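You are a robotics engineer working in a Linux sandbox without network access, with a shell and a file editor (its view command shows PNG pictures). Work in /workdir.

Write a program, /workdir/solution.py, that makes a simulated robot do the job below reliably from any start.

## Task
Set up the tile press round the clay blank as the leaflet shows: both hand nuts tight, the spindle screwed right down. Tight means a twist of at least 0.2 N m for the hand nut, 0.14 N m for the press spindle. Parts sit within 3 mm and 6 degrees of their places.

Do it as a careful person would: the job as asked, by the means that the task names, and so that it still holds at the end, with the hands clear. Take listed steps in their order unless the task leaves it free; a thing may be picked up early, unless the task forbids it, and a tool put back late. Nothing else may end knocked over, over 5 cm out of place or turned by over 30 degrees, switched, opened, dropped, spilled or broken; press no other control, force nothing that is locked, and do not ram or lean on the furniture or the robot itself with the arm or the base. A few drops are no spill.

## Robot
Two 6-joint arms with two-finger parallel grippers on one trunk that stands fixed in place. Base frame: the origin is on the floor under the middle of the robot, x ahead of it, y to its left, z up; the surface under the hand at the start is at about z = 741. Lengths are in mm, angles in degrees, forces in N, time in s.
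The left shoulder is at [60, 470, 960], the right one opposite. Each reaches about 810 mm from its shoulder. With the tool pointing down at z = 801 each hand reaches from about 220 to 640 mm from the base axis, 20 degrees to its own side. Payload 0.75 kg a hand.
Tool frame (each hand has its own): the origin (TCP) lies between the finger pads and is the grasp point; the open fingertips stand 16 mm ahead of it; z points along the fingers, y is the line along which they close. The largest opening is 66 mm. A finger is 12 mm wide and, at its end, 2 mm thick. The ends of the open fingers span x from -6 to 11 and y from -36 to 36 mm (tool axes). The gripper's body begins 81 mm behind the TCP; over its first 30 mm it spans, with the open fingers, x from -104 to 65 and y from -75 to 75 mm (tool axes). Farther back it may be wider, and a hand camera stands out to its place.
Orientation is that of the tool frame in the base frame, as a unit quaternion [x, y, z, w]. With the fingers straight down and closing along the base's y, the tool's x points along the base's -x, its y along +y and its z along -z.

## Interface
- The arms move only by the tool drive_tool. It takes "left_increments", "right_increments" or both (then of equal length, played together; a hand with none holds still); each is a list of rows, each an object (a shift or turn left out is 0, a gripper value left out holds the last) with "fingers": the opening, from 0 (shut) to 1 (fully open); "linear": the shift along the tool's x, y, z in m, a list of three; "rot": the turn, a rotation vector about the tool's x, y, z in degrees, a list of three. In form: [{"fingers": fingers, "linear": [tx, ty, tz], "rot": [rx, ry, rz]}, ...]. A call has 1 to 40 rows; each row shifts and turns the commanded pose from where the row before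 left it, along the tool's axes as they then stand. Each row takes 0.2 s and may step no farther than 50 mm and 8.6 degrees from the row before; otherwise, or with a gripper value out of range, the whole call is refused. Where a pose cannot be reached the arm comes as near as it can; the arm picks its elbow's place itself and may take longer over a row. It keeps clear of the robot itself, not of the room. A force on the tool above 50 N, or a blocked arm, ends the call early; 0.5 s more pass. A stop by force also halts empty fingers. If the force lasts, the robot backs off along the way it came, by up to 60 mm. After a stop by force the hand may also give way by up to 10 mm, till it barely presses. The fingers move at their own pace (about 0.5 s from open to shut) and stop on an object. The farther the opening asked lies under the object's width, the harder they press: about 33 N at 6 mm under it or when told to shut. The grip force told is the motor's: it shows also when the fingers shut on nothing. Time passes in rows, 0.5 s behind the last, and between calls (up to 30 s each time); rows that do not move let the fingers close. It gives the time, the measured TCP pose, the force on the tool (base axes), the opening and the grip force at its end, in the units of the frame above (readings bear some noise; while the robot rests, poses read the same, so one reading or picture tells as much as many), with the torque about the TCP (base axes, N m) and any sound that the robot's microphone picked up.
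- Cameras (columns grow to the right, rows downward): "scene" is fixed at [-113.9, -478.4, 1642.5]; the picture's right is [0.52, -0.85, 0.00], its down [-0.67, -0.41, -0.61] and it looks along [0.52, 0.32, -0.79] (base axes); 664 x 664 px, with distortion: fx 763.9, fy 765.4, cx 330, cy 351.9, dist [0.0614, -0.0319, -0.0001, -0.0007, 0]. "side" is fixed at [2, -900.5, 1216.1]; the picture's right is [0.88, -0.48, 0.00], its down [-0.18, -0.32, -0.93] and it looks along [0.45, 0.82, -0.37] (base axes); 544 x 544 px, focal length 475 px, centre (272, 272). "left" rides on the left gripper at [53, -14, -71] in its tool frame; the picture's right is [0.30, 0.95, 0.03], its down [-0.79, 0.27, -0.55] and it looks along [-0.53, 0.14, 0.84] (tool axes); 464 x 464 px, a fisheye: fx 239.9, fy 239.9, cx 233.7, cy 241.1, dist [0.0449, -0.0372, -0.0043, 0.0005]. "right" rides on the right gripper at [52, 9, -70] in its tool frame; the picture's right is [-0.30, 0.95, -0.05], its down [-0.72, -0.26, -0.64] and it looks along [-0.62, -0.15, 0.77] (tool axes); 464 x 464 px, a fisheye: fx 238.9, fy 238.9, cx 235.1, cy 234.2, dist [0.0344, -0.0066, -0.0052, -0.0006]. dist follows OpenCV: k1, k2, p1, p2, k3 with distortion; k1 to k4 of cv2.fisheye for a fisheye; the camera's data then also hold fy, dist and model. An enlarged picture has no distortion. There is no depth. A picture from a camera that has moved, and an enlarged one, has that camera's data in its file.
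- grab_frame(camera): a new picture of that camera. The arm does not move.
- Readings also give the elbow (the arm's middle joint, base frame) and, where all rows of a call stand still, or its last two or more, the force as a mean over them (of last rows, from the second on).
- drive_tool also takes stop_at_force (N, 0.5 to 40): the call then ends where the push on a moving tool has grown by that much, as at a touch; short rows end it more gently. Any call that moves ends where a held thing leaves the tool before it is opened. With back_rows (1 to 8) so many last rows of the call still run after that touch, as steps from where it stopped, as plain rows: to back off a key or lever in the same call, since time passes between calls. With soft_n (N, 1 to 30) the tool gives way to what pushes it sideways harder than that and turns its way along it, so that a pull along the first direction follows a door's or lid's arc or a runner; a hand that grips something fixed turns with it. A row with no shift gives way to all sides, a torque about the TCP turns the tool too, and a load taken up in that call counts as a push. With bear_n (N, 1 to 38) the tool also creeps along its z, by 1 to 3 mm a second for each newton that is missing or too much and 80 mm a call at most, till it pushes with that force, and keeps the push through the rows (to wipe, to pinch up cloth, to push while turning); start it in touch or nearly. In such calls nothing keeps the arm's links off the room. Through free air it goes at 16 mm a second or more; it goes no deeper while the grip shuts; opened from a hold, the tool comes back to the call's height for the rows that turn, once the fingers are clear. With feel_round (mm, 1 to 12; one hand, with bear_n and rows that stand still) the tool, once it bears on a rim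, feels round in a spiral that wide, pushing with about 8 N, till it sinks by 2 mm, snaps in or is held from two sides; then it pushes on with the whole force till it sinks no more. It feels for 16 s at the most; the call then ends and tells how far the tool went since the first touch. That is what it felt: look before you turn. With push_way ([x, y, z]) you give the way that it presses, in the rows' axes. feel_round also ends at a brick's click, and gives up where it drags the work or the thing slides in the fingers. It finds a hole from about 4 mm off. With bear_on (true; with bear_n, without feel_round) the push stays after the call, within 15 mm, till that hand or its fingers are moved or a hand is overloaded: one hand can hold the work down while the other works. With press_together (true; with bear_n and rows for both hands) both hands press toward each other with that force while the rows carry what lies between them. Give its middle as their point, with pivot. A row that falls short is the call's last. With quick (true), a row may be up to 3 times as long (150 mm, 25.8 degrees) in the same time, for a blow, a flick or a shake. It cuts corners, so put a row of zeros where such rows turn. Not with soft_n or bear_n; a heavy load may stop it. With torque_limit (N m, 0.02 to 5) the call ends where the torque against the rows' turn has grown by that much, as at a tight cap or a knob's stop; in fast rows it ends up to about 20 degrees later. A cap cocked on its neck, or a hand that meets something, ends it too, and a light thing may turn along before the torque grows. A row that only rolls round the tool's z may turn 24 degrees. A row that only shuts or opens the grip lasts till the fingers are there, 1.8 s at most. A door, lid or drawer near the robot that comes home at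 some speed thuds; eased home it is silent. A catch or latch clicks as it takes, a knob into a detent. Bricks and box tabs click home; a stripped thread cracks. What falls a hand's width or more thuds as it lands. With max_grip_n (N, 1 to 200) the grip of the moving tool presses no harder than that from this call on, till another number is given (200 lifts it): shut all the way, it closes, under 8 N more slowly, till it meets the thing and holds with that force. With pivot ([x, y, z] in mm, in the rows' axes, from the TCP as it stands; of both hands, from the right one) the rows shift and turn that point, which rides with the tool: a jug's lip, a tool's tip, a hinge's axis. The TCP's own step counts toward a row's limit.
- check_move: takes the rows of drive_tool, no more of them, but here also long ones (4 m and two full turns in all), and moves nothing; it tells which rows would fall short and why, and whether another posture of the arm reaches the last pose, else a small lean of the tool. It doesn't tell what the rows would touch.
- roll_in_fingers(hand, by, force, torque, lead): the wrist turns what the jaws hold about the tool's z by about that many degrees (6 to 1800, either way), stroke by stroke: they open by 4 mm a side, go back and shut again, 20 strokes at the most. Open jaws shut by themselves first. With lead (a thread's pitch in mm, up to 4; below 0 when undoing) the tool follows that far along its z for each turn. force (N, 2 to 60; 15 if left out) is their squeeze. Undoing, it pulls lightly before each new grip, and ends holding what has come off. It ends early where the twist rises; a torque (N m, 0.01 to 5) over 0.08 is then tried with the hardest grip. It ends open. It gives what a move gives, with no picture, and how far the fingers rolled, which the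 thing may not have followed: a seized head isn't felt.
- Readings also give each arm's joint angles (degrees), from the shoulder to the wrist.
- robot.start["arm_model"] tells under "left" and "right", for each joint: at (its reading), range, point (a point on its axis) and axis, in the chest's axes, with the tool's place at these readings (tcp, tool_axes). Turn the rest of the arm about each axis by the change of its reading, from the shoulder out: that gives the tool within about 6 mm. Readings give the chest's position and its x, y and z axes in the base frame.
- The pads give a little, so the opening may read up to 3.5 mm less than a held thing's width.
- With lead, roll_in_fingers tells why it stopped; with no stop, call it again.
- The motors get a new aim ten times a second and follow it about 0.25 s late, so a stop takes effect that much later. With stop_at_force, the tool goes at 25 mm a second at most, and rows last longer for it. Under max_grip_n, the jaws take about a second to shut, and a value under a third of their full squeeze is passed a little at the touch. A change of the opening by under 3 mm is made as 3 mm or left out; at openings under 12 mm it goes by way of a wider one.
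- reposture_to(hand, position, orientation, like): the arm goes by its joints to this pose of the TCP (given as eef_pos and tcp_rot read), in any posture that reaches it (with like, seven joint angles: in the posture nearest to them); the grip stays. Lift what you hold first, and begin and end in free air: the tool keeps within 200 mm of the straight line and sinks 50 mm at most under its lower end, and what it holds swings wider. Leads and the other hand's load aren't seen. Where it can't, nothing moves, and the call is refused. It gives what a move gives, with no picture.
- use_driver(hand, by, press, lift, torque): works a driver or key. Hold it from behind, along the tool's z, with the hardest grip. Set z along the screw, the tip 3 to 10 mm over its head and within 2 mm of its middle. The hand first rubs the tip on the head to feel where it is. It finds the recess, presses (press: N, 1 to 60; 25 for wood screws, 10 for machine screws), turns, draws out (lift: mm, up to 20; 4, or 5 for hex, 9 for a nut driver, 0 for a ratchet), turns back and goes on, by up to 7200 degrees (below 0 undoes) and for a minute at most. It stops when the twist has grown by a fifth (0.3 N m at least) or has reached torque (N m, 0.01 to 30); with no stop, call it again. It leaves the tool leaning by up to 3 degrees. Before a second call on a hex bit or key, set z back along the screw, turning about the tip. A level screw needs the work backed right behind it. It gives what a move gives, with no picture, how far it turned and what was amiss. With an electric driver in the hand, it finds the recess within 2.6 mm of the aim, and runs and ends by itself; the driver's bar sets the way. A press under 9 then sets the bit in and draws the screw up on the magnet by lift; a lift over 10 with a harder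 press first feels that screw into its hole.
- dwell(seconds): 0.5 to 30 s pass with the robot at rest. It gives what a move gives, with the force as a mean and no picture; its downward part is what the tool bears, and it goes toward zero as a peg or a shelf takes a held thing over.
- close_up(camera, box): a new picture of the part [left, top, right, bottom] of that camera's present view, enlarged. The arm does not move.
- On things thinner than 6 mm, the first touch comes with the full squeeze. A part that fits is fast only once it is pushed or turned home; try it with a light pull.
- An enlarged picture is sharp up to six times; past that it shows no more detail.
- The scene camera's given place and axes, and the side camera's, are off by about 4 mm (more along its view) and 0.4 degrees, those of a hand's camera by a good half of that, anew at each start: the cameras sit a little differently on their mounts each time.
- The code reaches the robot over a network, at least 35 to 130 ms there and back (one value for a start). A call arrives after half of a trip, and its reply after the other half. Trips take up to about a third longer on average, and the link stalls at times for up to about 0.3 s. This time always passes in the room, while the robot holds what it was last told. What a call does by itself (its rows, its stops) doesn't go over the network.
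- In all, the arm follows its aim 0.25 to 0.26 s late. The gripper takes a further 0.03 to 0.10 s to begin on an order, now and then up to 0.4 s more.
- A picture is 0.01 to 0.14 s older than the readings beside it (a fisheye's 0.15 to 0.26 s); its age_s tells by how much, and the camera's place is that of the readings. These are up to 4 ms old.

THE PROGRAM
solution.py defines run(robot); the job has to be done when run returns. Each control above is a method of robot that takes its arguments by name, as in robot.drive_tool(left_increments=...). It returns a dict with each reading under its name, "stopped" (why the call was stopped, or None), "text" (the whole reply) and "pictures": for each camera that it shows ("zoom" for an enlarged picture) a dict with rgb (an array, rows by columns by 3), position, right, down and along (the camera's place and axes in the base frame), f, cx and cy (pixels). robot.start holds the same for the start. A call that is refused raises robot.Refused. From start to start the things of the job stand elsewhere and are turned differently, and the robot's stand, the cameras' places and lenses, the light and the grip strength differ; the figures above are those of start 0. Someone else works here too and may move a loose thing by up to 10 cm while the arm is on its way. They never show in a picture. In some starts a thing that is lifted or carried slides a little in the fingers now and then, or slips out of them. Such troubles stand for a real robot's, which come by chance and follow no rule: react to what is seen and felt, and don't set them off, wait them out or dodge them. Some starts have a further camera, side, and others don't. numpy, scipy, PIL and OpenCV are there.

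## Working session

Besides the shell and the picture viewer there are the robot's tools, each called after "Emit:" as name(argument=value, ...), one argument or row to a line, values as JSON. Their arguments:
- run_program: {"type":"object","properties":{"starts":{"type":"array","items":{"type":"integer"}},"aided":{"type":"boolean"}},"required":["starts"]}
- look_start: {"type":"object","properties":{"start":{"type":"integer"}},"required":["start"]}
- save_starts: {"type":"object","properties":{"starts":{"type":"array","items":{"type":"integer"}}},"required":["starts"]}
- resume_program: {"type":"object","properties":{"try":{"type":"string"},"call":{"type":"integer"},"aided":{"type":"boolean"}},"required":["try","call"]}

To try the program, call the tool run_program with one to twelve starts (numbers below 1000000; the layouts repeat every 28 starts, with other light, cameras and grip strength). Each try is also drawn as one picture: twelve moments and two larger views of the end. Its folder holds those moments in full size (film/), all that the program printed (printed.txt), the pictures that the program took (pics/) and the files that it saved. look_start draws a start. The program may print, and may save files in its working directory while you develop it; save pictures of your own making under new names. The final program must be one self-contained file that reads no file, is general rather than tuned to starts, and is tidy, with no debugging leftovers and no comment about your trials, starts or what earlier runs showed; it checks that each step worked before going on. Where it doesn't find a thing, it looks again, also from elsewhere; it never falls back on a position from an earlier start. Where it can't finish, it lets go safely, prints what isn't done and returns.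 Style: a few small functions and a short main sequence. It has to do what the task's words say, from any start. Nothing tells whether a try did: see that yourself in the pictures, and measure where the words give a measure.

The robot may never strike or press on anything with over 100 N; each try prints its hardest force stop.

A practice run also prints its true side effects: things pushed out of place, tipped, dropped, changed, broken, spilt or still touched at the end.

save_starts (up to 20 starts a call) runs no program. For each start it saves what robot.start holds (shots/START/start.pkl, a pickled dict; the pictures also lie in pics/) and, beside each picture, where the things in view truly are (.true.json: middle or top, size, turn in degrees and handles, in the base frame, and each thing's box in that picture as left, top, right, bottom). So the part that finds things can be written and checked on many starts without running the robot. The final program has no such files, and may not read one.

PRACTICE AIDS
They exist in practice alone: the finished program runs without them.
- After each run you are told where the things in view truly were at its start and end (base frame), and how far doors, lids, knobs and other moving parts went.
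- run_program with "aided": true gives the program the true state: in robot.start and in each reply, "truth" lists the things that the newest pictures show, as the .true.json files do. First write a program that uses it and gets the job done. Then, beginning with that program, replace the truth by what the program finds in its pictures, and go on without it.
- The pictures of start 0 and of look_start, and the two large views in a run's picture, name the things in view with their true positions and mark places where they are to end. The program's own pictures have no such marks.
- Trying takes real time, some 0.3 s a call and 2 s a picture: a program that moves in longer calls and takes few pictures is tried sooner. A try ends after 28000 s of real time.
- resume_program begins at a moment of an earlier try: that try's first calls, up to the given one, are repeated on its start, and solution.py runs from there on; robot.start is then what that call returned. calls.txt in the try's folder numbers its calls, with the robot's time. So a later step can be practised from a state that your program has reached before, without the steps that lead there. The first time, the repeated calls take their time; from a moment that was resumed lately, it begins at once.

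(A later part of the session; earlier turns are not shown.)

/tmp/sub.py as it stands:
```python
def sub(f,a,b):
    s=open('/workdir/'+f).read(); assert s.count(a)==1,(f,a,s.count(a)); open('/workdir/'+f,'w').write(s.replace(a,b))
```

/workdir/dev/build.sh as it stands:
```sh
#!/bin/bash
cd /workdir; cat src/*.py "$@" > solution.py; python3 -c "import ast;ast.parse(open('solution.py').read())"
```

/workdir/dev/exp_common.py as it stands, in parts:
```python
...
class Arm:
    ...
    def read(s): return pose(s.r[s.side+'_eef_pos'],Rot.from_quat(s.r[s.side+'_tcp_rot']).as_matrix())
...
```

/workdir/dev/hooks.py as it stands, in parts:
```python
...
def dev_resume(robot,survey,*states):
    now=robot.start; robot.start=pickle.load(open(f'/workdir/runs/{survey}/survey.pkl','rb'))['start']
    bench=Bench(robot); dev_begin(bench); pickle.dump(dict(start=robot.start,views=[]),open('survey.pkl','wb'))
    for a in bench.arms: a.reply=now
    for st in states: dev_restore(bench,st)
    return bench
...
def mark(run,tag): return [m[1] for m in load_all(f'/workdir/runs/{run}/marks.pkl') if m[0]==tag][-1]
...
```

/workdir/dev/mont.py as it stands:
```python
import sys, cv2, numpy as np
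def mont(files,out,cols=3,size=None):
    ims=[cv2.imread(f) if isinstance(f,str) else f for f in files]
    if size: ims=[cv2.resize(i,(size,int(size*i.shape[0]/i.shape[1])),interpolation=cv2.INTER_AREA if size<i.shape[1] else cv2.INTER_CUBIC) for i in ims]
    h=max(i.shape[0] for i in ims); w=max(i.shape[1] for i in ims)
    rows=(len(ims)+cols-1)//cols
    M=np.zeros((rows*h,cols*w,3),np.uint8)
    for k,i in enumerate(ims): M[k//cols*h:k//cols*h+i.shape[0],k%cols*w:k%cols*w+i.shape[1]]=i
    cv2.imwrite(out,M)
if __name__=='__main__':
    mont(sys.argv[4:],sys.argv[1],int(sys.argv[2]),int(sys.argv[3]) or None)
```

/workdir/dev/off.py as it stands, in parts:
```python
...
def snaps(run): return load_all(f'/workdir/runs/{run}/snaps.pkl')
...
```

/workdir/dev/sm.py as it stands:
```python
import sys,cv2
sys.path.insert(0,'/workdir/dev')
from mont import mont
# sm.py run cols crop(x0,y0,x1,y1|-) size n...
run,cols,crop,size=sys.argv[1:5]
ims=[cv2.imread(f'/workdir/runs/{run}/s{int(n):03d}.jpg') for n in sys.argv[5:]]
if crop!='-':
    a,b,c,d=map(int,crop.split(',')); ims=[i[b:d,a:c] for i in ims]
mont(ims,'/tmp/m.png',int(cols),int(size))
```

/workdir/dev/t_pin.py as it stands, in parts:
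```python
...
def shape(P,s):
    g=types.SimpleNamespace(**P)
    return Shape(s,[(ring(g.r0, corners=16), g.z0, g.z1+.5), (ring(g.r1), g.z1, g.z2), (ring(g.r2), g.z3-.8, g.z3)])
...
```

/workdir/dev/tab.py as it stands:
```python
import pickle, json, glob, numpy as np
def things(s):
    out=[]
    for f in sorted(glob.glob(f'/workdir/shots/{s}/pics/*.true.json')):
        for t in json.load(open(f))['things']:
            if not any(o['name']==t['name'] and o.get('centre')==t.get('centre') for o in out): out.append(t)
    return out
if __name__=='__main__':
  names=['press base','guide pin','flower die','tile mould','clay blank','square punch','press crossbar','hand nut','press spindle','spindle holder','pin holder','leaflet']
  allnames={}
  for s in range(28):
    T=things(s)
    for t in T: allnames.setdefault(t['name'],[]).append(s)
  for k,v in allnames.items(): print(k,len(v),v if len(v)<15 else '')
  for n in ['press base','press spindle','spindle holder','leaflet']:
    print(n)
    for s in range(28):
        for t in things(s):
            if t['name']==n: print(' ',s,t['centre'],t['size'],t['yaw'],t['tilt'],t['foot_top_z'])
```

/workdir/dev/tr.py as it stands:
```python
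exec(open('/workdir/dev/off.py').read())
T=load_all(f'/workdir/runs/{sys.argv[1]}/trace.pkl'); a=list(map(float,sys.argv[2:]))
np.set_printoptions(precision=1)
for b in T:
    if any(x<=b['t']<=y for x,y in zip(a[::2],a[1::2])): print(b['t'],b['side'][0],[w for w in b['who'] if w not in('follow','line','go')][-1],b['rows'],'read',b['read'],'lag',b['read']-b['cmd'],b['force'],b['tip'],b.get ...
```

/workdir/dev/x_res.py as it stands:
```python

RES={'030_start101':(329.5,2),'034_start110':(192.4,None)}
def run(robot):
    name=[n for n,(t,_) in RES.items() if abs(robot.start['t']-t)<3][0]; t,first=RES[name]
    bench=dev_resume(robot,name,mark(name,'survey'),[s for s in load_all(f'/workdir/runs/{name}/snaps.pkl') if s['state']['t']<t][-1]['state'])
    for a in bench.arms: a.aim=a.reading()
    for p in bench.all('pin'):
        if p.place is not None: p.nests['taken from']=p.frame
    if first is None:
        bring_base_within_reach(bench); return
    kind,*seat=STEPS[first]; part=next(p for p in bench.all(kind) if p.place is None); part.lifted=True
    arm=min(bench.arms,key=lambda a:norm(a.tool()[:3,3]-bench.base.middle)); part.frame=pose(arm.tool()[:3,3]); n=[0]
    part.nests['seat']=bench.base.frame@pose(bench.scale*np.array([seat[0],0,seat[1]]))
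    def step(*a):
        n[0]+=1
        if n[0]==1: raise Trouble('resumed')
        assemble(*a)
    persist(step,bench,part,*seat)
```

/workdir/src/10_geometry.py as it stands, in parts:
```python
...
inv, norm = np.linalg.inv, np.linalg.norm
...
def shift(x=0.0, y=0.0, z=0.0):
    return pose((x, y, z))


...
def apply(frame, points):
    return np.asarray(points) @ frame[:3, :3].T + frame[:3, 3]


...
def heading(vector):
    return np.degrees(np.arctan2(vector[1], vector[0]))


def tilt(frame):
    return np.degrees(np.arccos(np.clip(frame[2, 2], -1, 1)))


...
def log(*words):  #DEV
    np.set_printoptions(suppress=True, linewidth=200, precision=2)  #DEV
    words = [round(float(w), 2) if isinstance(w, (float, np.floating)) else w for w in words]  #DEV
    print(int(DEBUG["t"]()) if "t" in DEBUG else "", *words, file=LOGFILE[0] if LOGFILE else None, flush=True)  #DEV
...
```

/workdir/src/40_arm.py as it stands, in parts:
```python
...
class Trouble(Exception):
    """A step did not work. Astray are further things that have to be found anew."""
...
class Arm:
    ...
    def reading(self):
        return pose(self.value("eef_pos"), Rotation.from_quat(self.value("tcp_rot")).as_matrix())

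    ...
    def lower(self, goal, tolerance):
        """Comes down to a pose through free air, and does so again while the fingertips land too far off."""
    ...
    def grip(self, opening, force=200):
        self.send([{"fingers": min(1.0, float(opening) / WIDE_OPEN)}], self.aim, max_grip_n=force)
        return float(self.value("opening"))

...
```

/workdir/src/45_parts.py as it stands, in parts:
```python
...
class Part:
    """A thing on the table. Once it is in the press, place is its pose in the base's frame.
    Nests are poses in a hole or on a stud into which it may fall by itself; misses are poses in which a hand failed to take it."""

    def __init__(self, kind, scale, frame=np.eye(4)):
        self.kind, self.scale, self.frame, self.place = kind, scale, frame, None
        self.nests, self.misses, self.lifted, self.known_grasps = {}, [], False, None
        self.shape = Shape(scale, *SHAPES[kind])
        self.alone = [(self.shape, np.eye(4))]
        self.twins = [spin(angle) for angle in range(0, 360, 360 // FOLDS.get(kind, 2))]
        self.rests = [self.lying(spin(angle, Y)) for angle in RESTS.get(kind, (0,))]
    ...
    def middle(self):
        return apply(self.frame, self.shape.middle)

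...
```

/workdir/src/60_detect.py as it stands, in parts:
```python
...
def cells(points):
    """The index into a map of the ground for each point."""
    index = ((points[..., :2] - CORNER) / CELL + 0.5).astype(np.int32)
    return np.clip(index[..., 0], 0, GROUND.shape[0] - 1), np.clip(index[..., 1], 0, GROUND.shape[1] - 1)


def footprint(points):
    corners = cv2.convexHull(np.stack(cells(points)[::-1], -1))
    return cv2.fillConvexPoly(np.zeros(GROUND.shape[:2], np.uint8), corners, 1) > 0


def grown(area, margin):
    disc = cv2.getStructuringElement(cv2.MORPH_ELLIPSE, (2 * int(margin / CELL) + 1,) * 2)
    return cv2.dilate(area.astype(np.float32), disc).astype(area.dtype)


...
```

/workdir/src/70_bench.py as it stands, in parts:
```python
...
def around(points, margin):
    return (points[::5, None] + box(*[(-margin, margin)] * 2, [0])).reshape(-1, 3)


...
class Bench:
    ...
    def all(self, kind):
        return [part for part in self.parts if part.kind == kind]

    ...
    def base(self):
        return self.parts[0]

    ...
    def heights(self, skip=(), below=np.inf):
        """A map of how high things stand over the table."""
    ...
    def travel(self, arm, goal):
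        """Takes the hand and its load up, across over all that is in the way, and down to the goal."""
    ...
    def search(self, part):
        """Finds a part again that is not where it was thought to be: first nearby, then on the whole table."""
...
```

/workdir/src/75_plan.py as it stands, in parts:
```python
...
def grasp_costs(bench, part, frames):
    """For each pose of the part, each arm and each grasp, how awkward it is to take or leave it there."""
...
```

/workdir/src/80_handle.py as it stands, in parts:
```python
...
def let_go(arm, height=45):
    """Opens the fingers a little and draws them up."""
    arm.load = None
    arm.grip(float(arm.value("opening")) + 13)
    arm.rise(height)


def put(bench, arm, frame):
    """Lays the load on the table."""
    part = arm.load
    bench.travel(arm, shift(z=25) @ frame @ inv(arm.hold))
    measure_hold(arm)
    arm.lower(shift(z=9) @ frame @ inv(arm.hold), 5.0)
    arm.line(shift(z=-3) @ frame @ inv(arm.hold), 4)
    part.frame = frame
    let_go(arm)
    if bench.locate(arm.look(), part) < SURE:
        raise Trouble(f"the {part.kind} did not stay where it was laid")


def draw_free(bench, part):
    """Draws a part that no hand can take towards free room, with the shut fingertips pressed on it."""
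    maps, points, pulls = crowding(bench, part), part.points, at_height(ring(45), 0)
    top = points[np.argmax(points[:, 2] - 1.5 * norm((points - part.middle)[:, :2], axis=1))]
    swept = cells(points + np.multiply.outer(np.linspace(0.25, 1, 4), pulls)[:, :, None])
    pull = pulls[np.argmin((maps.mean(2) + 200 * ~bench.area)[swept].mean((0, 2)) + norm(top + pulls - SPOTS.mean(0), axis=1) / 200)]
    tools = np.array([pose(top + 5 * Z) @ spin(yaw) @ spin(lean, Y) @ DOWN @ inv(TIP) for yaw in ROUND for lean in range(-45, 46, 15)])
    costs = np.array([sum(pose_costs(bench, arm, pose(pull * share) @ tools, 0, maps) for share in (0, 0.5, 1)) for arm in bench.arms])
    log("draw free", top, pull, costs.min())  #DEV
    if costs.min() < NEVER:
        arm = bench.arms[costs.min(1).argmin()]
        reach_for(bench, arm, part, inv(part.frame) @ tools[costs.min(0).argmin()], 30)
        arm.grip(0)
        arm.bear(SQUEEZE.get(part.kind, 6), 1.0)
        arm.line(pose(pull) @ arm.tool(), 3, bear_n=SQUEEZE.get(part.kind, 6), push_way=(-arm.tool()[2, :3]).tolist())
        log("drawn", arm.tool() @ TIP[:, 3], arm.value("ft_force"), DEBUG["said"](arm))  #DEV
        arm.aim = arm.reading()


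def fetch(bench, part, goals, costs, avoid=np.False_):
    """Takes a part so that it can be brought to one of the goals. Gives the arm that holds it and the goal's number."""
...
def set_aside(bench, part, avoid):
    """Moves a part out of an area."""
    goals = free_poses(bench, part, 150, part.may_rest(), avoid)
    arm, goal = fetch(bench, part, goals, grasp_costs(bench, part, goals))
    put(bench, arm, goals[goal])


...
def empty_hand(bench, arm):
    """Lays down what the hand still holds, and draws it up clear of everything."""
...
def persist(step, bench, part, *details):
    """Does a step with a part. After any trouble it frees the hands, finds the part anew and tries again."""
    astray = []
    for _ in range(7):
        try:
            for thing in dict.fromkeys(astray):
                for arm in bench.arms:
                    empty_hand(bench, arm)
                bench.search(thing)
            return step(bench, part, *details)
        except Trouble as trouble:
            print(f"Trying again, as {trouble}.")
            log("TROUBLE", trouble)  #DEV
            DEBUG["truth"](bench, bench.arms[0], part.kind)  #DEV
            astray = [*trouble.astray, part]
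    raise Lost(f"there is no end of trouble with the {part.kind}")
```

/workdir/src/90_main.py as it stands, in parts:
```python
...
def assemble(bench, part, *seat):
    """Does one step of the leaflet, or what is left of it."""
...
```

```bash
cd /workdir && grep -v "lower" runs/035_start101/log.txt | cut -c1-190 | awk '/snap/{printf "  [s%s]\n",$3;next}{print}' | paste -sd'\n' | sed ':a;N;$!ba;s/\n  \[s/  [s/g' | head -90
```

```text
329 TROUBLE resumed
346 search die 170 [  0.     0.    90.26   0.3  180.     0.    22.25   0.1   89.28   0.19 145.42   0.7    0.18   0.  ]  [s1]
346 plan die 1000.0 now 1000.0 direct 1000.0 arm 0 goal [459.27 257.08 765.04] lean 145.42 0.18 w 55.81
346 draw free [517.65 265.41 773.64] [ 34.79 -28.55   0.  ] 0.06
363 locate die 0.72 [ 0.63 -0.55  0.27  0.09  0.03  1.48]  [s2]
367 locate die 0.81 [-0.53 -0.26 -1.03  0.1  -0.01  0.59]  [s3]
373 locate die 0.35 [ 1.06  0.69 -0.87 -0.01  0.   -0.16]  [s4]
380 drawn [549.19 239.19 742.19   1.  ] [-9.   5.1  6.2] 
380 TROUBLE no hand could bring the die to its place
400 search base 110 [0.21 0.43 0.3  0.72 0.29 0.72]
400 neighbour base 0.17 0.72 [-7.25 -0.61 -0.58 -0.32 -0.33  2.39]
400 search mould 110 [0.09 0.55 2.09 0.12]
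400 neighbour mould 0.06 0.55 [ 61.45  21.45   0.09   0.11   0.05 121.63]
400 search die 170 [  0.     0.    90.05   0.13 180.     0.     3.78   0.05  98.37   0.29 154.99   0.33   0.18   0.  ]
480 search die 2000 [  0.08   0.21  89.96   0.21 179.97   0.26   0.87   0.16  90.     0.17 142.94   0.12   0.18   0.  ]  [s5]
480 plan die 4.72 now 1.1 direct 1000.0 arm 0 via [321.68 173.74 792.48] lean 57.34 45.0 w 55.81
522 locate die 0.15 [ 7.29  5.17 -0.67  0.03  0.04  3.57]  [s6]
522 TROUBLE the die is not where it was
537 search mould 110 [0.03 0.68 0.86 0.64]
537 neighbour mould 0.31 0.68 [ 72.21  58.8    0.31   0.14   0.01 141.06]
537 search die 170 [  0.12   0.11  90.38   0.28 179.97   0.84   0.18   0.  ]  [s7]
537 plan die 4.2 now 1.21 direct 1000.0 arm 0 via [331.76 144.39 792.48] lean 60.03 30.0 w 55.81
564 locate die 0.65 [-3.39  1.95 -0.22  0.08  0.03  0.47]  [s8]
569 locate die 0.66 [ 1.33 -0.28 -0.44  0.1   0.13  0.77]  [s9]
571 locate die 0.51 [-1.65  0.33  0.34  0.03  0.17 -1.03]  [s10]
571 pick die off [-2.02  0.12  2.35  0.04  0.23 -1.15]
573 gripped 54.9 55.81 33.2
583 hold die 0.63 [ 0.03 -0.05 -0.06 -0.32  0.01  0.37] 0.63 [ 0.03 -0.05 -0.06 -0.32  0.01  0.37]  [s11]
589 locate die 0.63 [-0.25  2.6   1.46 -0.4   0.27 -0.75]  [s12]
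589 plan die 2.24 now 0.67 direct 1000.0 arm 0 via [470.    60.   742.66] lean 45.48 45.0 w 55.81
605 locate die 0.4 [ -2.95 -10.23   0.8   -0.13  -0.04   0.84]  [s13]
609 locate die 0.33 [ 0.08  0.02  0.44  0.01 -0.06 -0.13]  [s14]
615 locate die 0.22 [ 0.26  0.01 -0.14 -0.01 -0.    0.53]  [s15]
615 TROUBLE the die has been moved
632 search die 170 [  0.     0.    90.18   0.38 179.99   0.05  13.52   0.11  92.53   0.32 159.92   0.1    0.18   0.  ]
711 search die 2000 [  0.04   0.2   89.82   0.26 179.99   0.27  33.24   0.17  88.54   0.21 179.62   0.2    0.18   0.  ]  [s16]
711 plan die 3.21 now 0.0 direct 1000.0 arm 0 via [446.48  90.   792.48] lean 0.18 0.0 w 55.81
750 locate die 0.27 [ 8.68 -0.75 -1.01  0.02 -0.05  4.78]  [s17]
750 TROUBLE the die is not where it was
763 search die 170 [  0.     0.    90.15   0.33 179.99   0.14   8.5    0.05  89.98   0.12 166.75   0.15   0.18   0.  ]
841 search die 2000 [  0.11   0.2   90.04   0.26 179.97   0.26   1.55   0.16  89.25   0.16 137.94   0.21   0.18   0.  ]  [s18]
841 plan die 2.92 now 0.03 direct 1000.0 arm 0 via [353.24 335.61 792.48] lean 4.85 5.0 w 55.81
883 locate die 0.33 [ 4.18 -1.6  -0.4  -0.04  0.29 -0.44]  [s19]
883 TROUBLE the die is not where it was
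904 search die 170 [  0.     0.    90.06   0.16 179.99   0.26  12.83   0.25  90.91   0.33 165.69   0.21   0.18   0.  ]
986 search die 2000 [  0.03   0.21  90.39   0.29 179.97   0.27   2.13   0.16  91.25   0.24 140.1    0.19   0.18   0.  ]  [s20]
986 plan die 2.07 now 0.59 direct 1000.0 arm 0 via [425.   105.   742.66] lean 45.91 45.0 w 55.81
1025 locate die 0.58 [-1.56 -1.99  2.55  0.26  0.11  0.47]  [s21]
1029 locate die 0.61 [-0.21 -0.19 -0.27  0.05  0.04 -0.01]  [s22]
1033 locate die 0.65 [-0.08  0.51  0.52  0.2   0.02 -0.35]  [s23]
1033 pick die off [ 1.03  1.21  1.55  0.17  0.21 -0.34]
1035 gripped 54.9 55.81 33.0
1043 hold die 0.66 [ 0.12 -0.04 -0.09  0.31  0.33 -0.19] 0.66 [ 0.12 -0.04 -0.09  0.31  0.33 -0.19]  [s24]
1050 locate die 0.7 [ 1.16  0.94 -0.07  0.02  0.01 -0.31]  [s25]
1050 plan die 0.4 now 0.4 direct 0.4 arm 0 goal [451.9  256.59 764.46] lean 0.03 0.3 w 55.81
1055 locate die 0.73 [ 0.64 -0.24 -0.94 -0.02  0.13  0.05]  [s26]
1058 locate die 0.7 [-0.03  0.08 -0.03 -0.02  0.08 -0.18]  [s27]
1061 locate die 0.67 [ 0.02  0.02  0.21 -0.1   0.1   0.17]  [s28]
1061 pick die off [ 0.1   0.63  0.12 -0.02  0.07  0.07]
1063 gripped 54.9 55.81 33.0
1071 hold die 0.72 [ 0.17 -0.1  -0.23  0.07  0.02 -0.05] 0.72 [ 0.17 -0.1  -0.23  0.07  0.02 -0.05]  [s29]
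1071 locate base 0.67 [-0.04  0.93  0.19  0.2   0.27 -0.11]  [s30]
1076 lined 32.59 [ 0.1  -0.15 38.32 -0.07  0.07 -0.06] [-0.3  0.4  1.5]
1081 felt {'seconds': np.float64(4.1067043249230775)} [-0.77 -0.86 -0.7   0.11  0.08  0.06] [-0.1 -0.4  8.3] 
1082 locate base 0.55 [-0.1   0.07  0.36  0.16  0.09  0.14]  [s31]
1082 seen [-0.79 -0.92 -1.05  0.04  0.25 -0.08]
1087 locate base 0.66 [ 0.52 -0.36  0.05 -0.04 -0.25  0.02]  [s32]
1087 mounted die 0.74 [ 0.76 -0.59 -0.39 -0.63 -0.13 -0.  ]  [s33]
```

```bash
cd /workdir && python3 dev/sm.py 035_start101 4 - 380 1 4 5 6 7 12 13 15 16 17 18 20
```

```text
(no output)
```

View /tmp/m.png

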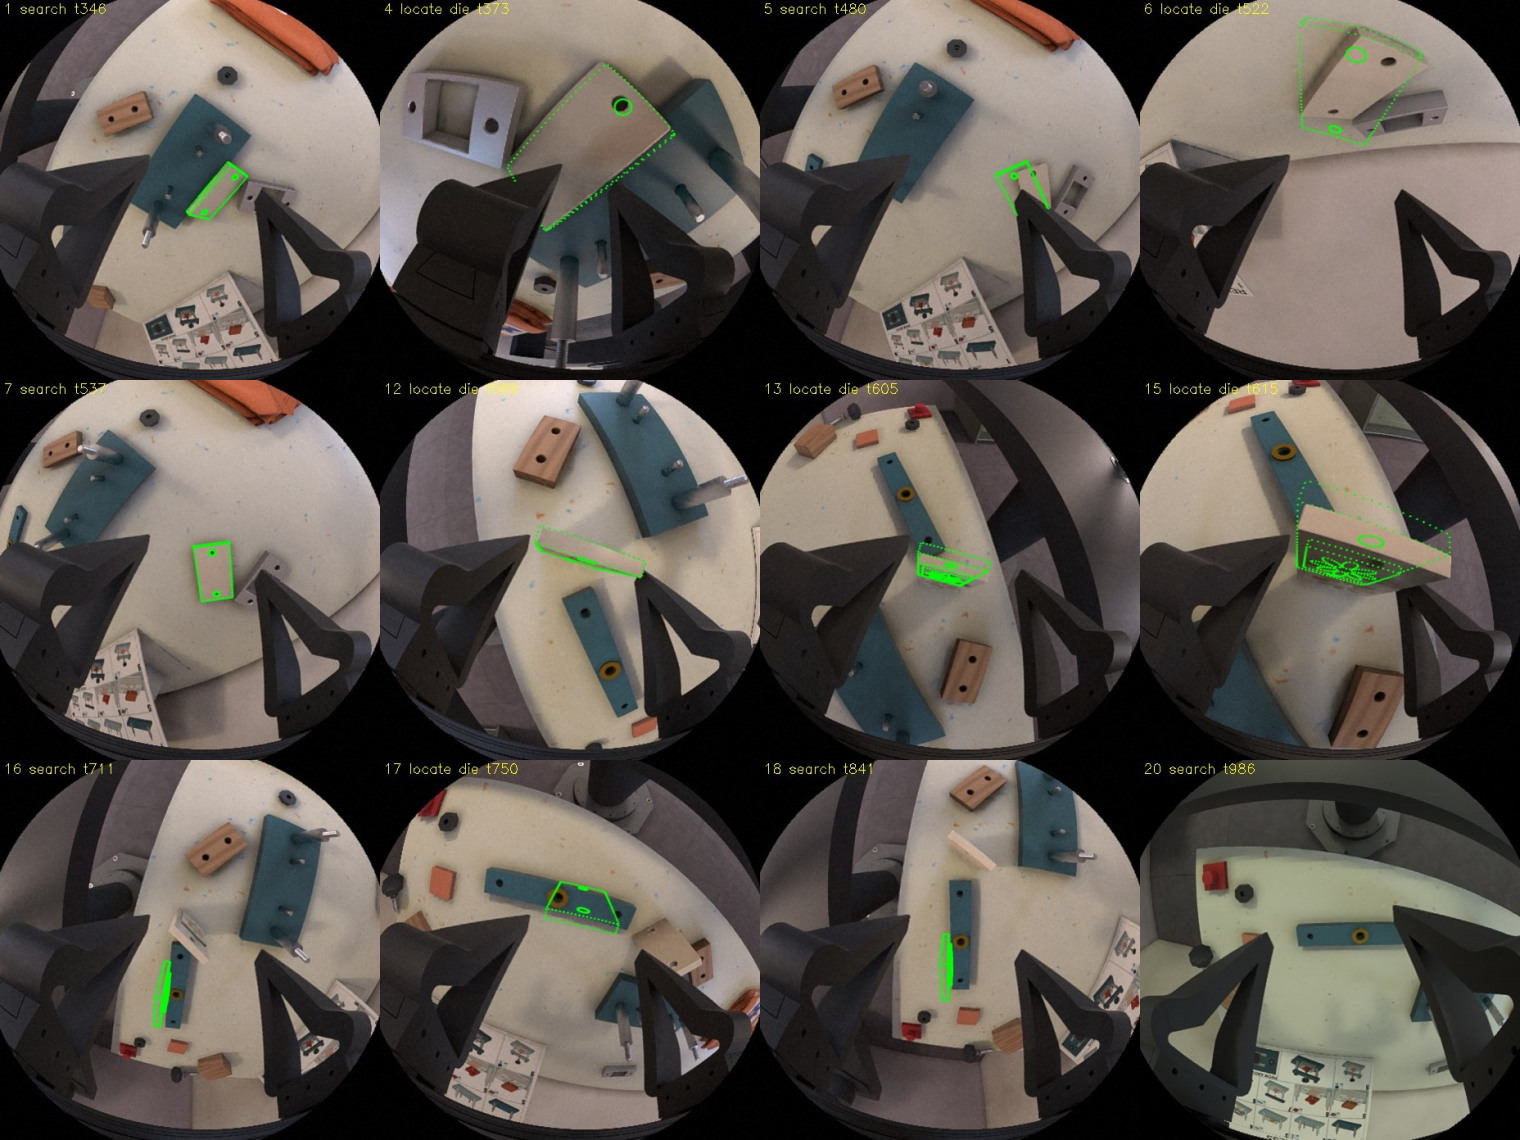

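```bash
cd /workdir && python3 dev/tr.py 035_start101 362 392 | cut -c1-200; ls runs/035_start101/film; grep -n " 37[0-9]\.\| 38[0-9]\." runs/035_start101/calls.txt; python3 - <<'E'
exec(open('/workdir/dev/off.py').read())
for s in snaps('035_start101'):
    if s['n'] in (1,4,7,12,13,21): print(s['n'],[(k,f[:3,3].round(),round(heading(f[:3,1])),round(tilt(f))) for k,f,p in s['state']['parts'] if k in('die','mould','base')])
E
```

```text
362.1 l travel 17 read [ -23.8   36.6   79.1   -0.7   62.  -140.6] lag [-0.2 -0.3  0.6 -0.3 -0.2  0.2] [-5.1  2.1 -0.1] [515.  265.1 816.1] 
365.2 l lower 6 read [ -23.8   39.2   79.    -0.3   58.5 -142.4] lag [-0.1 -0.3 -0.7  0.   0.   0. ] [ 0.4 -0.4  1.7] [521.6 263.3 793.8] 
366.8 l lower 5 read [ -23.8   39.2   79.2   -0.6   59.  -142.4] lag [-0.1 -0.4 -0.4 -0.1  0.5  0.1] [1.1 0.2 1.3] [518.3 264.3 792.9] 
369.5 l lower 4 read [ -23.9   40.6   79.4   -0.4   57.1 -143.3] lag [ 0.2 -0.3 -0.7 -0.1  0.4 -0.1] [ 0.8 -0.4  0.8] [519.6 263.6 779.7] 
371.1 l lower 5 read [ -23.9   40.5   80.5   -0.2   56.6 -142.7] lag [ 0.1 -0.4  0.3  0.  -0.   0.2] [-1.2  0.   1.8] [515.6 265.5 776. ] 
372.8 l lower 5 read [ -24.    40.5   80.2   -0.3   56.7 -143.4] lag [ 0.  -0.4  0.   0.1  0.  -0.2] [0.2 0.4 1. ] [516.4 263.6 777.1] 
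375.0 l grip 1 read [ -24.1   40.6   80.3   -0.5   56.6 -143.3] lag [-0.  -0.4  0.1 -0.   0.   0. ] [-1.9  1.3  0.9] [515.3 263.2 776.1] 
376.7 l bear 5 read [ -24.1   42.4   80.3   -0.3   55.3 -143.5] lag [-0.   1.5  0.   0.2 -1.3 -0.2] [-2.6  1.7  0.2] [514.9 263.9 760.2] 
380.5 l draw_free 16 read [ -25.    52.4   64.2   -0.3   61.8 -144.6] lag [ 0.5  1.4  0.6  0.1 -1.7  0.2] [-9.   5.1  6.2] [549.2 239.2 742.2] 
381.6 l grip 1 read [ -25.3   52.5   63.9   -0.5   62.  -144.6] lag [-0.3  0.2 -0.3 -0.3  0.2 -0. ] [-7.7  4.6  5.6] [548.2 235.6 742.2] 
387.0 l rise 24 read [ -25.8   41.7   49.    -0.8   87.8 -145.2] lag [-0.4  2.1  0.1 -0.2 -0.5 -0.4] [ 0.5 -0.8 -2.4] [547.  229.2 920.7] 
388.3 l grip 1 read [ -25.9   41.1   49.5   -0.8   87.1 -145.2] lag [ 0.1  0.7  0.7  0.1 -0.8  0.1] [ 4.3 -1.8  0.2] [548.3 228.7 924.9] 
00_0s.png
01_30s.png
02_73s.png
03_127s.png
04_189s.png
05_242s.png
06_334s.png
07_438s.png
08_627s.png
09_775s.png
10_1019s.png
11_1087s.png
204:204 371.1 s drive_tool
205:205 372.8 s drive_tool
206:206 373.9 s dwell
207:207 374.0 s grab_frame
208:208 375.0 s drive_tool
209:209 376.7 s drive_tool
210:210 380.5 s drive_tool
211:211 381.6 s drive_tool
212:212 387.0 s drive_tool
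213:213 388.3 s drive_tool
1 [('base', array([459., 257., 744.]), -175, 0), ('mould', array([607., 308., 742.]), 120, 0), ('die', array([462., 264., 843.]), 90, 0)]
4 [('base', array([459., 257., 744.]), -175, 0), ('mould', array([607., 308., 742.]), 120, 0), ('die', array([529., 261., 765.]), -176, 145)]
7 [('base', array([452., 257., 744.]), -173, 0), ('mould', array([740., 388., 742.]), 22, 0), ('die', array([650., 315., 770.]), -101, 155)]
12 [('base', array([452., 257., 744.]), -173, 0), ('mould', array([740., 388., 742.]), 22, 0), ('die', array([332., 144., 792.]), 150, 90)]
13 [('base', array([452., 257., 744.]), -173, 0), ('mould', array([740., 388., 742.]), 22, 0), ('die', array([332., 147., 794.]), 149, 90)]
21 [('base', array([452., 257., 744.]), -173, 0), ('mould', array([740., 388., 742.]), 22, 0), ('die', array([333., 147., 790.]), 151, 91)]
```

```bash
cd /workdir && python3 - <<'E'
exec(open('dev/sub.py').read())
sub('src/80_handle.py','''tools[costs.min(0).argmin()], 30)
        arm.grip(0)
''','''tools[costs.min(0).argmin()], 0)
''')
sub('src/80_handle.py','''        raise Trouble(f"the {part.kind} did not stay where it was laid")
''','''        raise Trouble(f"the {part.kind} did not stay where it was laid")
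    part.nests["laid"] = part.frame
''')
sub('src/80_handle.py','''    for _ in range(7):''','''    for _ in range(10):''')
sub('src/45_parts.py','''    Nests are poses in a hole or on a stud into which it may fall by itself; misses are poses in which a hand failed to take it."""''','''    Nests are poses in which it was laid or into which it may fall by itself; misses are poses in which a hand failed to take it."""''')
sub('dev/x_res.py','''        assemble(*a)
''','''        if n[0]==3: return
        assemble(*a)
''')
E
dev/build.sh dev/hooks.py dev/x_res.py
```

```text
(no output)
```

Emit:
resume_program(
  try="030_start101",
  call=185,
)

```text
start 101: the program ran to its end; ended at 354 s after 10 calls; force stops 0; side effects: none; picture: runs/036_start101/film.png
truly, at the start (base frame, mm): press base middle [528.0, 11.0, 808.0], turned -89.0 degrees; guide pin middle [357.0, 281.0, 773.0], turned 95.0 degrees; guide pin middle [336.0, 248.0, 773.0], turned 105.0 degrees; flower die middle [477.0, 179.0, 752.0], turned -76.0 degrees; tile mould middle [616.0, 307.0, 755.0], turned 30.0 degrees; clay blank middle [404.0, -152.0, 751.0], turned 91.0 degrees; square punch middle [286.0, -224.0, 759.0], turned 94.0 degrees; press crossbar middle [357.0, 18.0, 755.0], turned -80.0 degrees; hand nut middle [313.0, -165.0, 753.0], turned -66.0 degrees; hand nut middle [426.0, 404.0, 753.0], turned -116.0 degrees; press spindle middle [460.0, -269.0, 761.0], turned -60.0 degrees; pin holder middle [346.0, 264.0, 755.0], turned -122.0 degrees; spindle holder middle [520.0, -198.0, 765.0], turned 46.0 degrees
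truly, at the end (base frame, mm): press base middle [468.0, 257.0, 808.0], turned -85.0 degrees; guide pin middle [465.0, 294.0, 776.0], turned -74.0 degrees; guide pin middle [472.0, 220.0, 776.0], turned 174.0 degrees; flower die middle [469.0, 257.0, 774.0], turned -84.0 degrees; tile mould middle [616.0, 307.0, 755.0], turned 30.0 degrees; clay blank middle [404.0, -152.0, 751.0], turned 91.0 degrees; square punch middle [286.0, -224.0, 759.0], turned 94.0 degrees; press crossbar middle [357.0, 18.0, 755.0], turned -80.0 degrees; hand nut middle [313.0, -165.0, 753.0], turned -66.0 degrees; hand nut middle [426.0, 404.0, 753.0], turned -116.0 degrees; press spindle middle [460.0, -269.0, 761.0], turned -60.0 degrees; pin holder middle [345.0, 265.0, 755.0], turned -123.0 degrees; folded orange t-shirt middle [414.0, 606.0, 775.0]; folded orange t-shirt middle [410.0, 599.0, 755.0]
Trying again, as resumed.
```

```bash
cd /workdir && cat runs/036_start101/log.txt | cut -c1-200; grep -n " 30[5-9]\.\| 31[0-2]\." runs/030_start101/calls.txt; cat > dev/x_lean.py <<'E'

def run(robot):
    name,t='030_start101',robot.start['t']+1
    bench=dev_resume(robot,name,mark(name,'survey'),mark(name,'step 2 die'))
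    for a in bench.arms: a.aim=a.reading()
    for p in bench.all('pin'): p.nests['taken from']=p.frame
    for kind,half,along in (('die',28,0),('clay',21,40),('crossbar',16,0)):
      try:
        part=bench.all(kind)[0]
        goals=np.array([bench.base.frame@shift(along,s*(50+half*0.45),21.5)@tw for s in (-1,1) for tw in part.twins])
        goals=np.array([g for g in goals if bench.heights([part,bench.base])[cells(around(apply(g,part.shape.points),6))].max()==0])
        arm,g=fetch(bench,part,goals,grasp_costs(bench,part,goals))
        bench.travel(arm,shift(z=25)@goals[g]@inv(arm.hold)); arm.lower(goals[g]@inv(arm.hold),3); part.frame=goals[g]; let_go(arm)
        empty_hand(bench,arm); bench.search(part); print(kind,'leaning',part.middle.round(),round(tilt(part.frame)),'graspable',grasp_costs(bench,part,[part.frame]).min().round(1))
        draw_free(bench,part)
        for a in bench.arms: empty_hand(bench,a)
        bench.search(part); print(kind,'after',part.middle.round(),round(tilt(part.frame)))
        set_aside(bench,part,grown(footprint(bench.base.points),110))
      except (Trouble,Lost,ValueError) as e:
        print(kind,'trouble',e)
        for a in bench.arms: empty_hand(bench,a)
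E
dev/build.sh dev/hooks.py dev/x_lean.py
```

```text
329 TROUBLE resumed
346 search die 170 [  0.     0.    90.27   0.3  180.     0.     2.92   0.56  89.55   0.17 154.41   0.06   0.18   0.62]
346    snap 1
346 locate base 0.67 [ 0.11  0.09  0.19 -0.1  -0.27  0.27]
346    snap 2
346 mounted die 0.67 [-0.11 -0.15  1.57  0.1  -1.21  0.36]
346    snap 3
170:170 306.4 s drive_tool
171:171 307.6 s dwell
172:172 307.7 s grab_frame
173:173 309.4 s drive_tool
```

Emit:
resume_program(
  try="030_start101",
  call=172,
)

```text
start 101: the program ran to its end; ended at 716 s after 220 calls; force stops 0; side effects: none; picture: runs/037_start101/film.png
truly, at the start (base frame, mm): press base middle [528.0, 11.0, 808.0], turned -89.0 degrees; guide pin middle [357.0, 281.0, 773.0], turned 95.0 degrees; guide pin middle [336.0, 248.0, 773.0], turned 105.0 degrees; flower die middle [477.0, 179.0, 752.0], turned -76.0 degrees; tile mould middle [616.0, 307.0, 755.0], turned 30.0 degrees; clay blank middle [404.0, -152.0, 751.0], turned 91.0 degrees; square punch middle [286.0, -224.0, 759.0], turned 94.0 degrees; press crossbar middle [357.0, 18.0, 755.0], turned -80.0 degrees; hand nut middle [313.0, -165.0, 753.0], turned -66.0 degrees; hand nut middle [426.0, 404.0, 753.0], turned -116.0 degrees; press spindle middle [460.0, -269.0, 761.0], turned -60.0 degrees; pin holder middle [346.0, 264.0, 755.0], turned -122.0 degrees; spindle holder middle [520.0, -198.0, 765.0], turned 46.0 degrees
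truly, at the end (base frame, mm): press base middle [468.0, 257.0, 808.0], turned -85.0 degrees; guide pin middle [465.0, 294.0, 776.0], turned -48.0 degrees; guide pin middle [472.0, 219.0, 776.0], turned 173.0 degrees; flower die middle [534.0, 263.0, 765.0], turned -85.0 degrees; tile mould middle [616.0, 307.0, 755.0], turned 30.0 degrees; clay blank middle [301.0, -47.0, 751.0], turned -90.0 degrees; square punch middle [286.0, -224.0, 759.0], turned 94.0 degrees; press crossbar middle [395.0, 247.0, 761.0], turned -85.0 degrees; hand nut middle [313.0, -165.0, 753.0], turned -66.0 degrees; hand nut middle [426.0, 404.0, 753.0], turned -116.0 degrees; press spindle middle [460.0, -269.0, 761.0], turned -60.0 degrees; pin holder middle [332.0, 265.0, 755.0], turned -111.0 degrees; folded orange t-shirt middle [414.0, 606.0, 775.0]; folded orange t-shirt middle [410.0, 599.0, 755.0]
die leaning [522. 264. 763.] 30 graspable 0.3
die trouble the die has been moved
clay leaning [390. 288. 757.] 31 graspable 0.1
clay after [383. 287. 747.] 0
crossbar leaning [396. 249. 751.] 180 graspable 1000.0
crossbar trouble the crossbar is not where it was
```

```bash
cd /workdir && cat > dev/lg.sh <<'E'
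#!/bin/bash
# lg.sh run [t0 t1]
awk -v a=${2:-0} -v b=${3:-99999} '($1+0>=a && $1+0<=b) || $1 !~ /^[0-9]+$/' /workdir/runs/$1/log.txt | grep -v "   lower" | cut -c1-170 | awk '/ snap /{printf "  [s%s]\n",$3;next}{print}' | sed ':a;N;$!ba;s/\n  \[s/  [s/g' | tr -s ' '
E
chmod +x dev/lg.sh; dev/lg.sh 037_start101
```

```text
307 plan die 0.0 now 0.0 direct 0.0 arm 0 goal [521.64 262.43 765.64] lean 0.13 0.18 w 55.81
314 locate die 0.76 [-0.07 0.05 -0.38 -0.01 0.04 -0.11] [s1]
318 locate die 0.72 [-0.33 0.15 0.37 0.03 -0.02 -0.05] [s2]
321 locate die 0.69 [ 0.22 -0.22 -0.24 -0.01 -0. 0.07] [s3]
321 pick die off [-0.49 -0.47 0.3 0.06 0.31 0. ]
323 gripped 54.9 55.81 33.2
351 search die 170 [ 0. 0. 90.17 0.22 180. 0. 30.33 0.5 96.66 0.35 152.35 0.12] [s4]
351 draw free [520.54 260.4 767.32] [ 34.79 -28.55 0. ] 0.1
366 locate die 0.72 [ 0.66 -0.24 -0.77 -0.04 0.13 -1.01] [s5]
369 locate die 0.69 [ 0.01 -0.32 -0.04 -0.13 0.13 0.06] [s6]
372 locate die 0.26 [ 0.76 -0.86 1.86 -0.03 0. 0.47] [s7]
378 plan clay 0.93 now 0.0 direct 1000.0 arm 1 via [290. -60. 742.66] lean 0.02 0.0 w 42.85
400 locate clay 0.76 [-0.49 -0.41 0.14 -0.01 0.02 0.15] [s8]
403 locate clay 0.79 [ 0.24 0.11 0.18 -0.01 -0.05 -0.03] [s9]
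405 locate clay 0.8 [-0.28 0.03 0.13 0.01 -0.03 0.14] [s10]
405 pick clay off [ 0.14 -0.34 -1.02 0.04 -0.34 0.47]
408 gripped 42.6 42.85 3.8
413 hold clay 0.8 [-0.67 -0.11 -0.42 0.42 -0.62 0.3 ] 0.8 [-0.67 -0.11 -0.42 0.42 -0.62 0.3 ] [s11]
420 locate clay 0.77 [ 1.66 -0.29 -0.92 -0.01 0.01 0.32] [s12]
420 plan clay 0.23 now 0.23 direct 0.23 arm 0 goal [396.62 291.85 766.04] lean 5.01 5.16 w 42.85
434 locate clay 0.69 [-0.67 0.94 -0.67 -0.02 -0.02 -0.47] [s13]
436 locate clay 0.74 [-0.24 -0.3 0.14 0.01 -0.01 -0.01] [s14]
441 locate clay 0.74 [ 0.13 0.21 0.16 0.02 -0. 0.08] [s15]
441 pick clay off [-0.31 0.69 -0.09 0.2 0.19 0.17]
443 gripped 42.6 42.85 4.0
468 search pin holder 110 [0.01 0.74]
468 neighbour pin holder 0.2 0.74 [-6.58 -1.03 -0.37 -0.11 -0.02 6.51]
468 search die 110 [ 0. 0. 90.13 0.42 180. 0. 23.01 0.22 92.97 0.16 149.96 0.61]
468 neighbour die 0.33 0.61 [ 6.19 0.48 8.4 153.98 11.57 -90.3 ]
468 search clay 170 [ 0. 0. 90.05 0.39 31.32 0.6 90.48 0.37 0.02 0. ] [s16]
468 draw free [389.66 291.55 763.27] [-21.21 39.69 0. ] 0.0
483 locate clay 0.7 [-1.3 0.69 2. -0.01 0.05 0.7 ] [s17]
486 locate clay 0.63 [-0.37 0.27 -0.35 0.01 -0.01 0.2 ] [s18]
489 locate clay 0.58 [-0.22 -0.31 0.01 0.01 -0. -0.07] [s19]
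495 drawn [369.13 328.1 748.32 1. ] [ 5.5 -3.1 1.5] 
511 search clay 170 [ 0. 0.56 89.99 0.3 30.79 0.31 90.3 0.29 0.02 0. ] [s20]
511 plan clay 0.23 now 0.08 direct 0.23 arm 0 goal [290. -45. 742.66] lean 5.0 5.0 w 42.85
543 locate clay 0.62 [ 0.33 0.66 0.73 -0. 0.02 -0.5 ] [s21]
546 locate clay 0.53 [-0.35 -0.35 -0.07 0. -0.02 -0.28] [s22]
549 locate clay 0.68 [-0.76 0.13 -0.52 -0.02 -0.02 0.3 ] [s23]
549 pick clay off [-1.04 0.65 0. -0.07 0.01 -0.01]
551 gripped 42.6 42.85 3.6
562 hold clay 0.75 [ 0.82 0.22 -0.38 -0.31 -0.06 -0.31] 0.75 [ 0.82 0.22 -0.38 -0.31 -0.06 -0.31] [s24]
570 locate clay 0.71 [ 1.77 -0.88 -1.69 -0.04 -0. 0.35] [s25]
570 plan crossbar 0.05 now 0.03 direct 0.05 arm 0 goal [402.28 252.19 765.97] lean 9.95 9.9 w 31.89
578 locate crossbar 0.87 [-0.55 0.92 0.39 -0.1 -0.08 -0.05] [s26]
581 locate crossbar 0.87 [-0.28 0.09 0.02 -0.09 -0.02 0.02] [s27]
584 locate crossbar 0.88 [ 0.19 0.35 -0.05 0.12 0.02 -0.04] [s28]
584 pick crossbar off [-1.14 0.18 -0.66 0.03 -0.05 0.24]
585 gripped 31.4 31.89 32.7
608 search pin holder 110 [0.02 0.73]
608 neighbour pin holder 0.3 0.73 [-6.85 -0.18 0.26 0.01 -0.02 6.3 ]
608 search crossbar 170 [ 0.02 0.08 90.64 0.23 179.99 0.34 39.96 0.04 92.01 0.25 150.08 0.27]
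685 search crossbar 2000 [ 0.07 0.08 89.97 0.17 179.97 0.35 34.17 0.04 90.2 0.07 159.19 0.28] [s29]
685 draw free [396.2 249.29 760.06] [-28.55 -34.79 0. ] 0.0
711 locate crossbar 0.27 [-1.46 0.57 -2.45 -0.02 0.04 0.09] [s30]
```

```bash
cd /workdir && python3 dev/sm.py 037_start101 4 - 380 4 6 7 16 19 20 29 30
```

```text
(no output)
```

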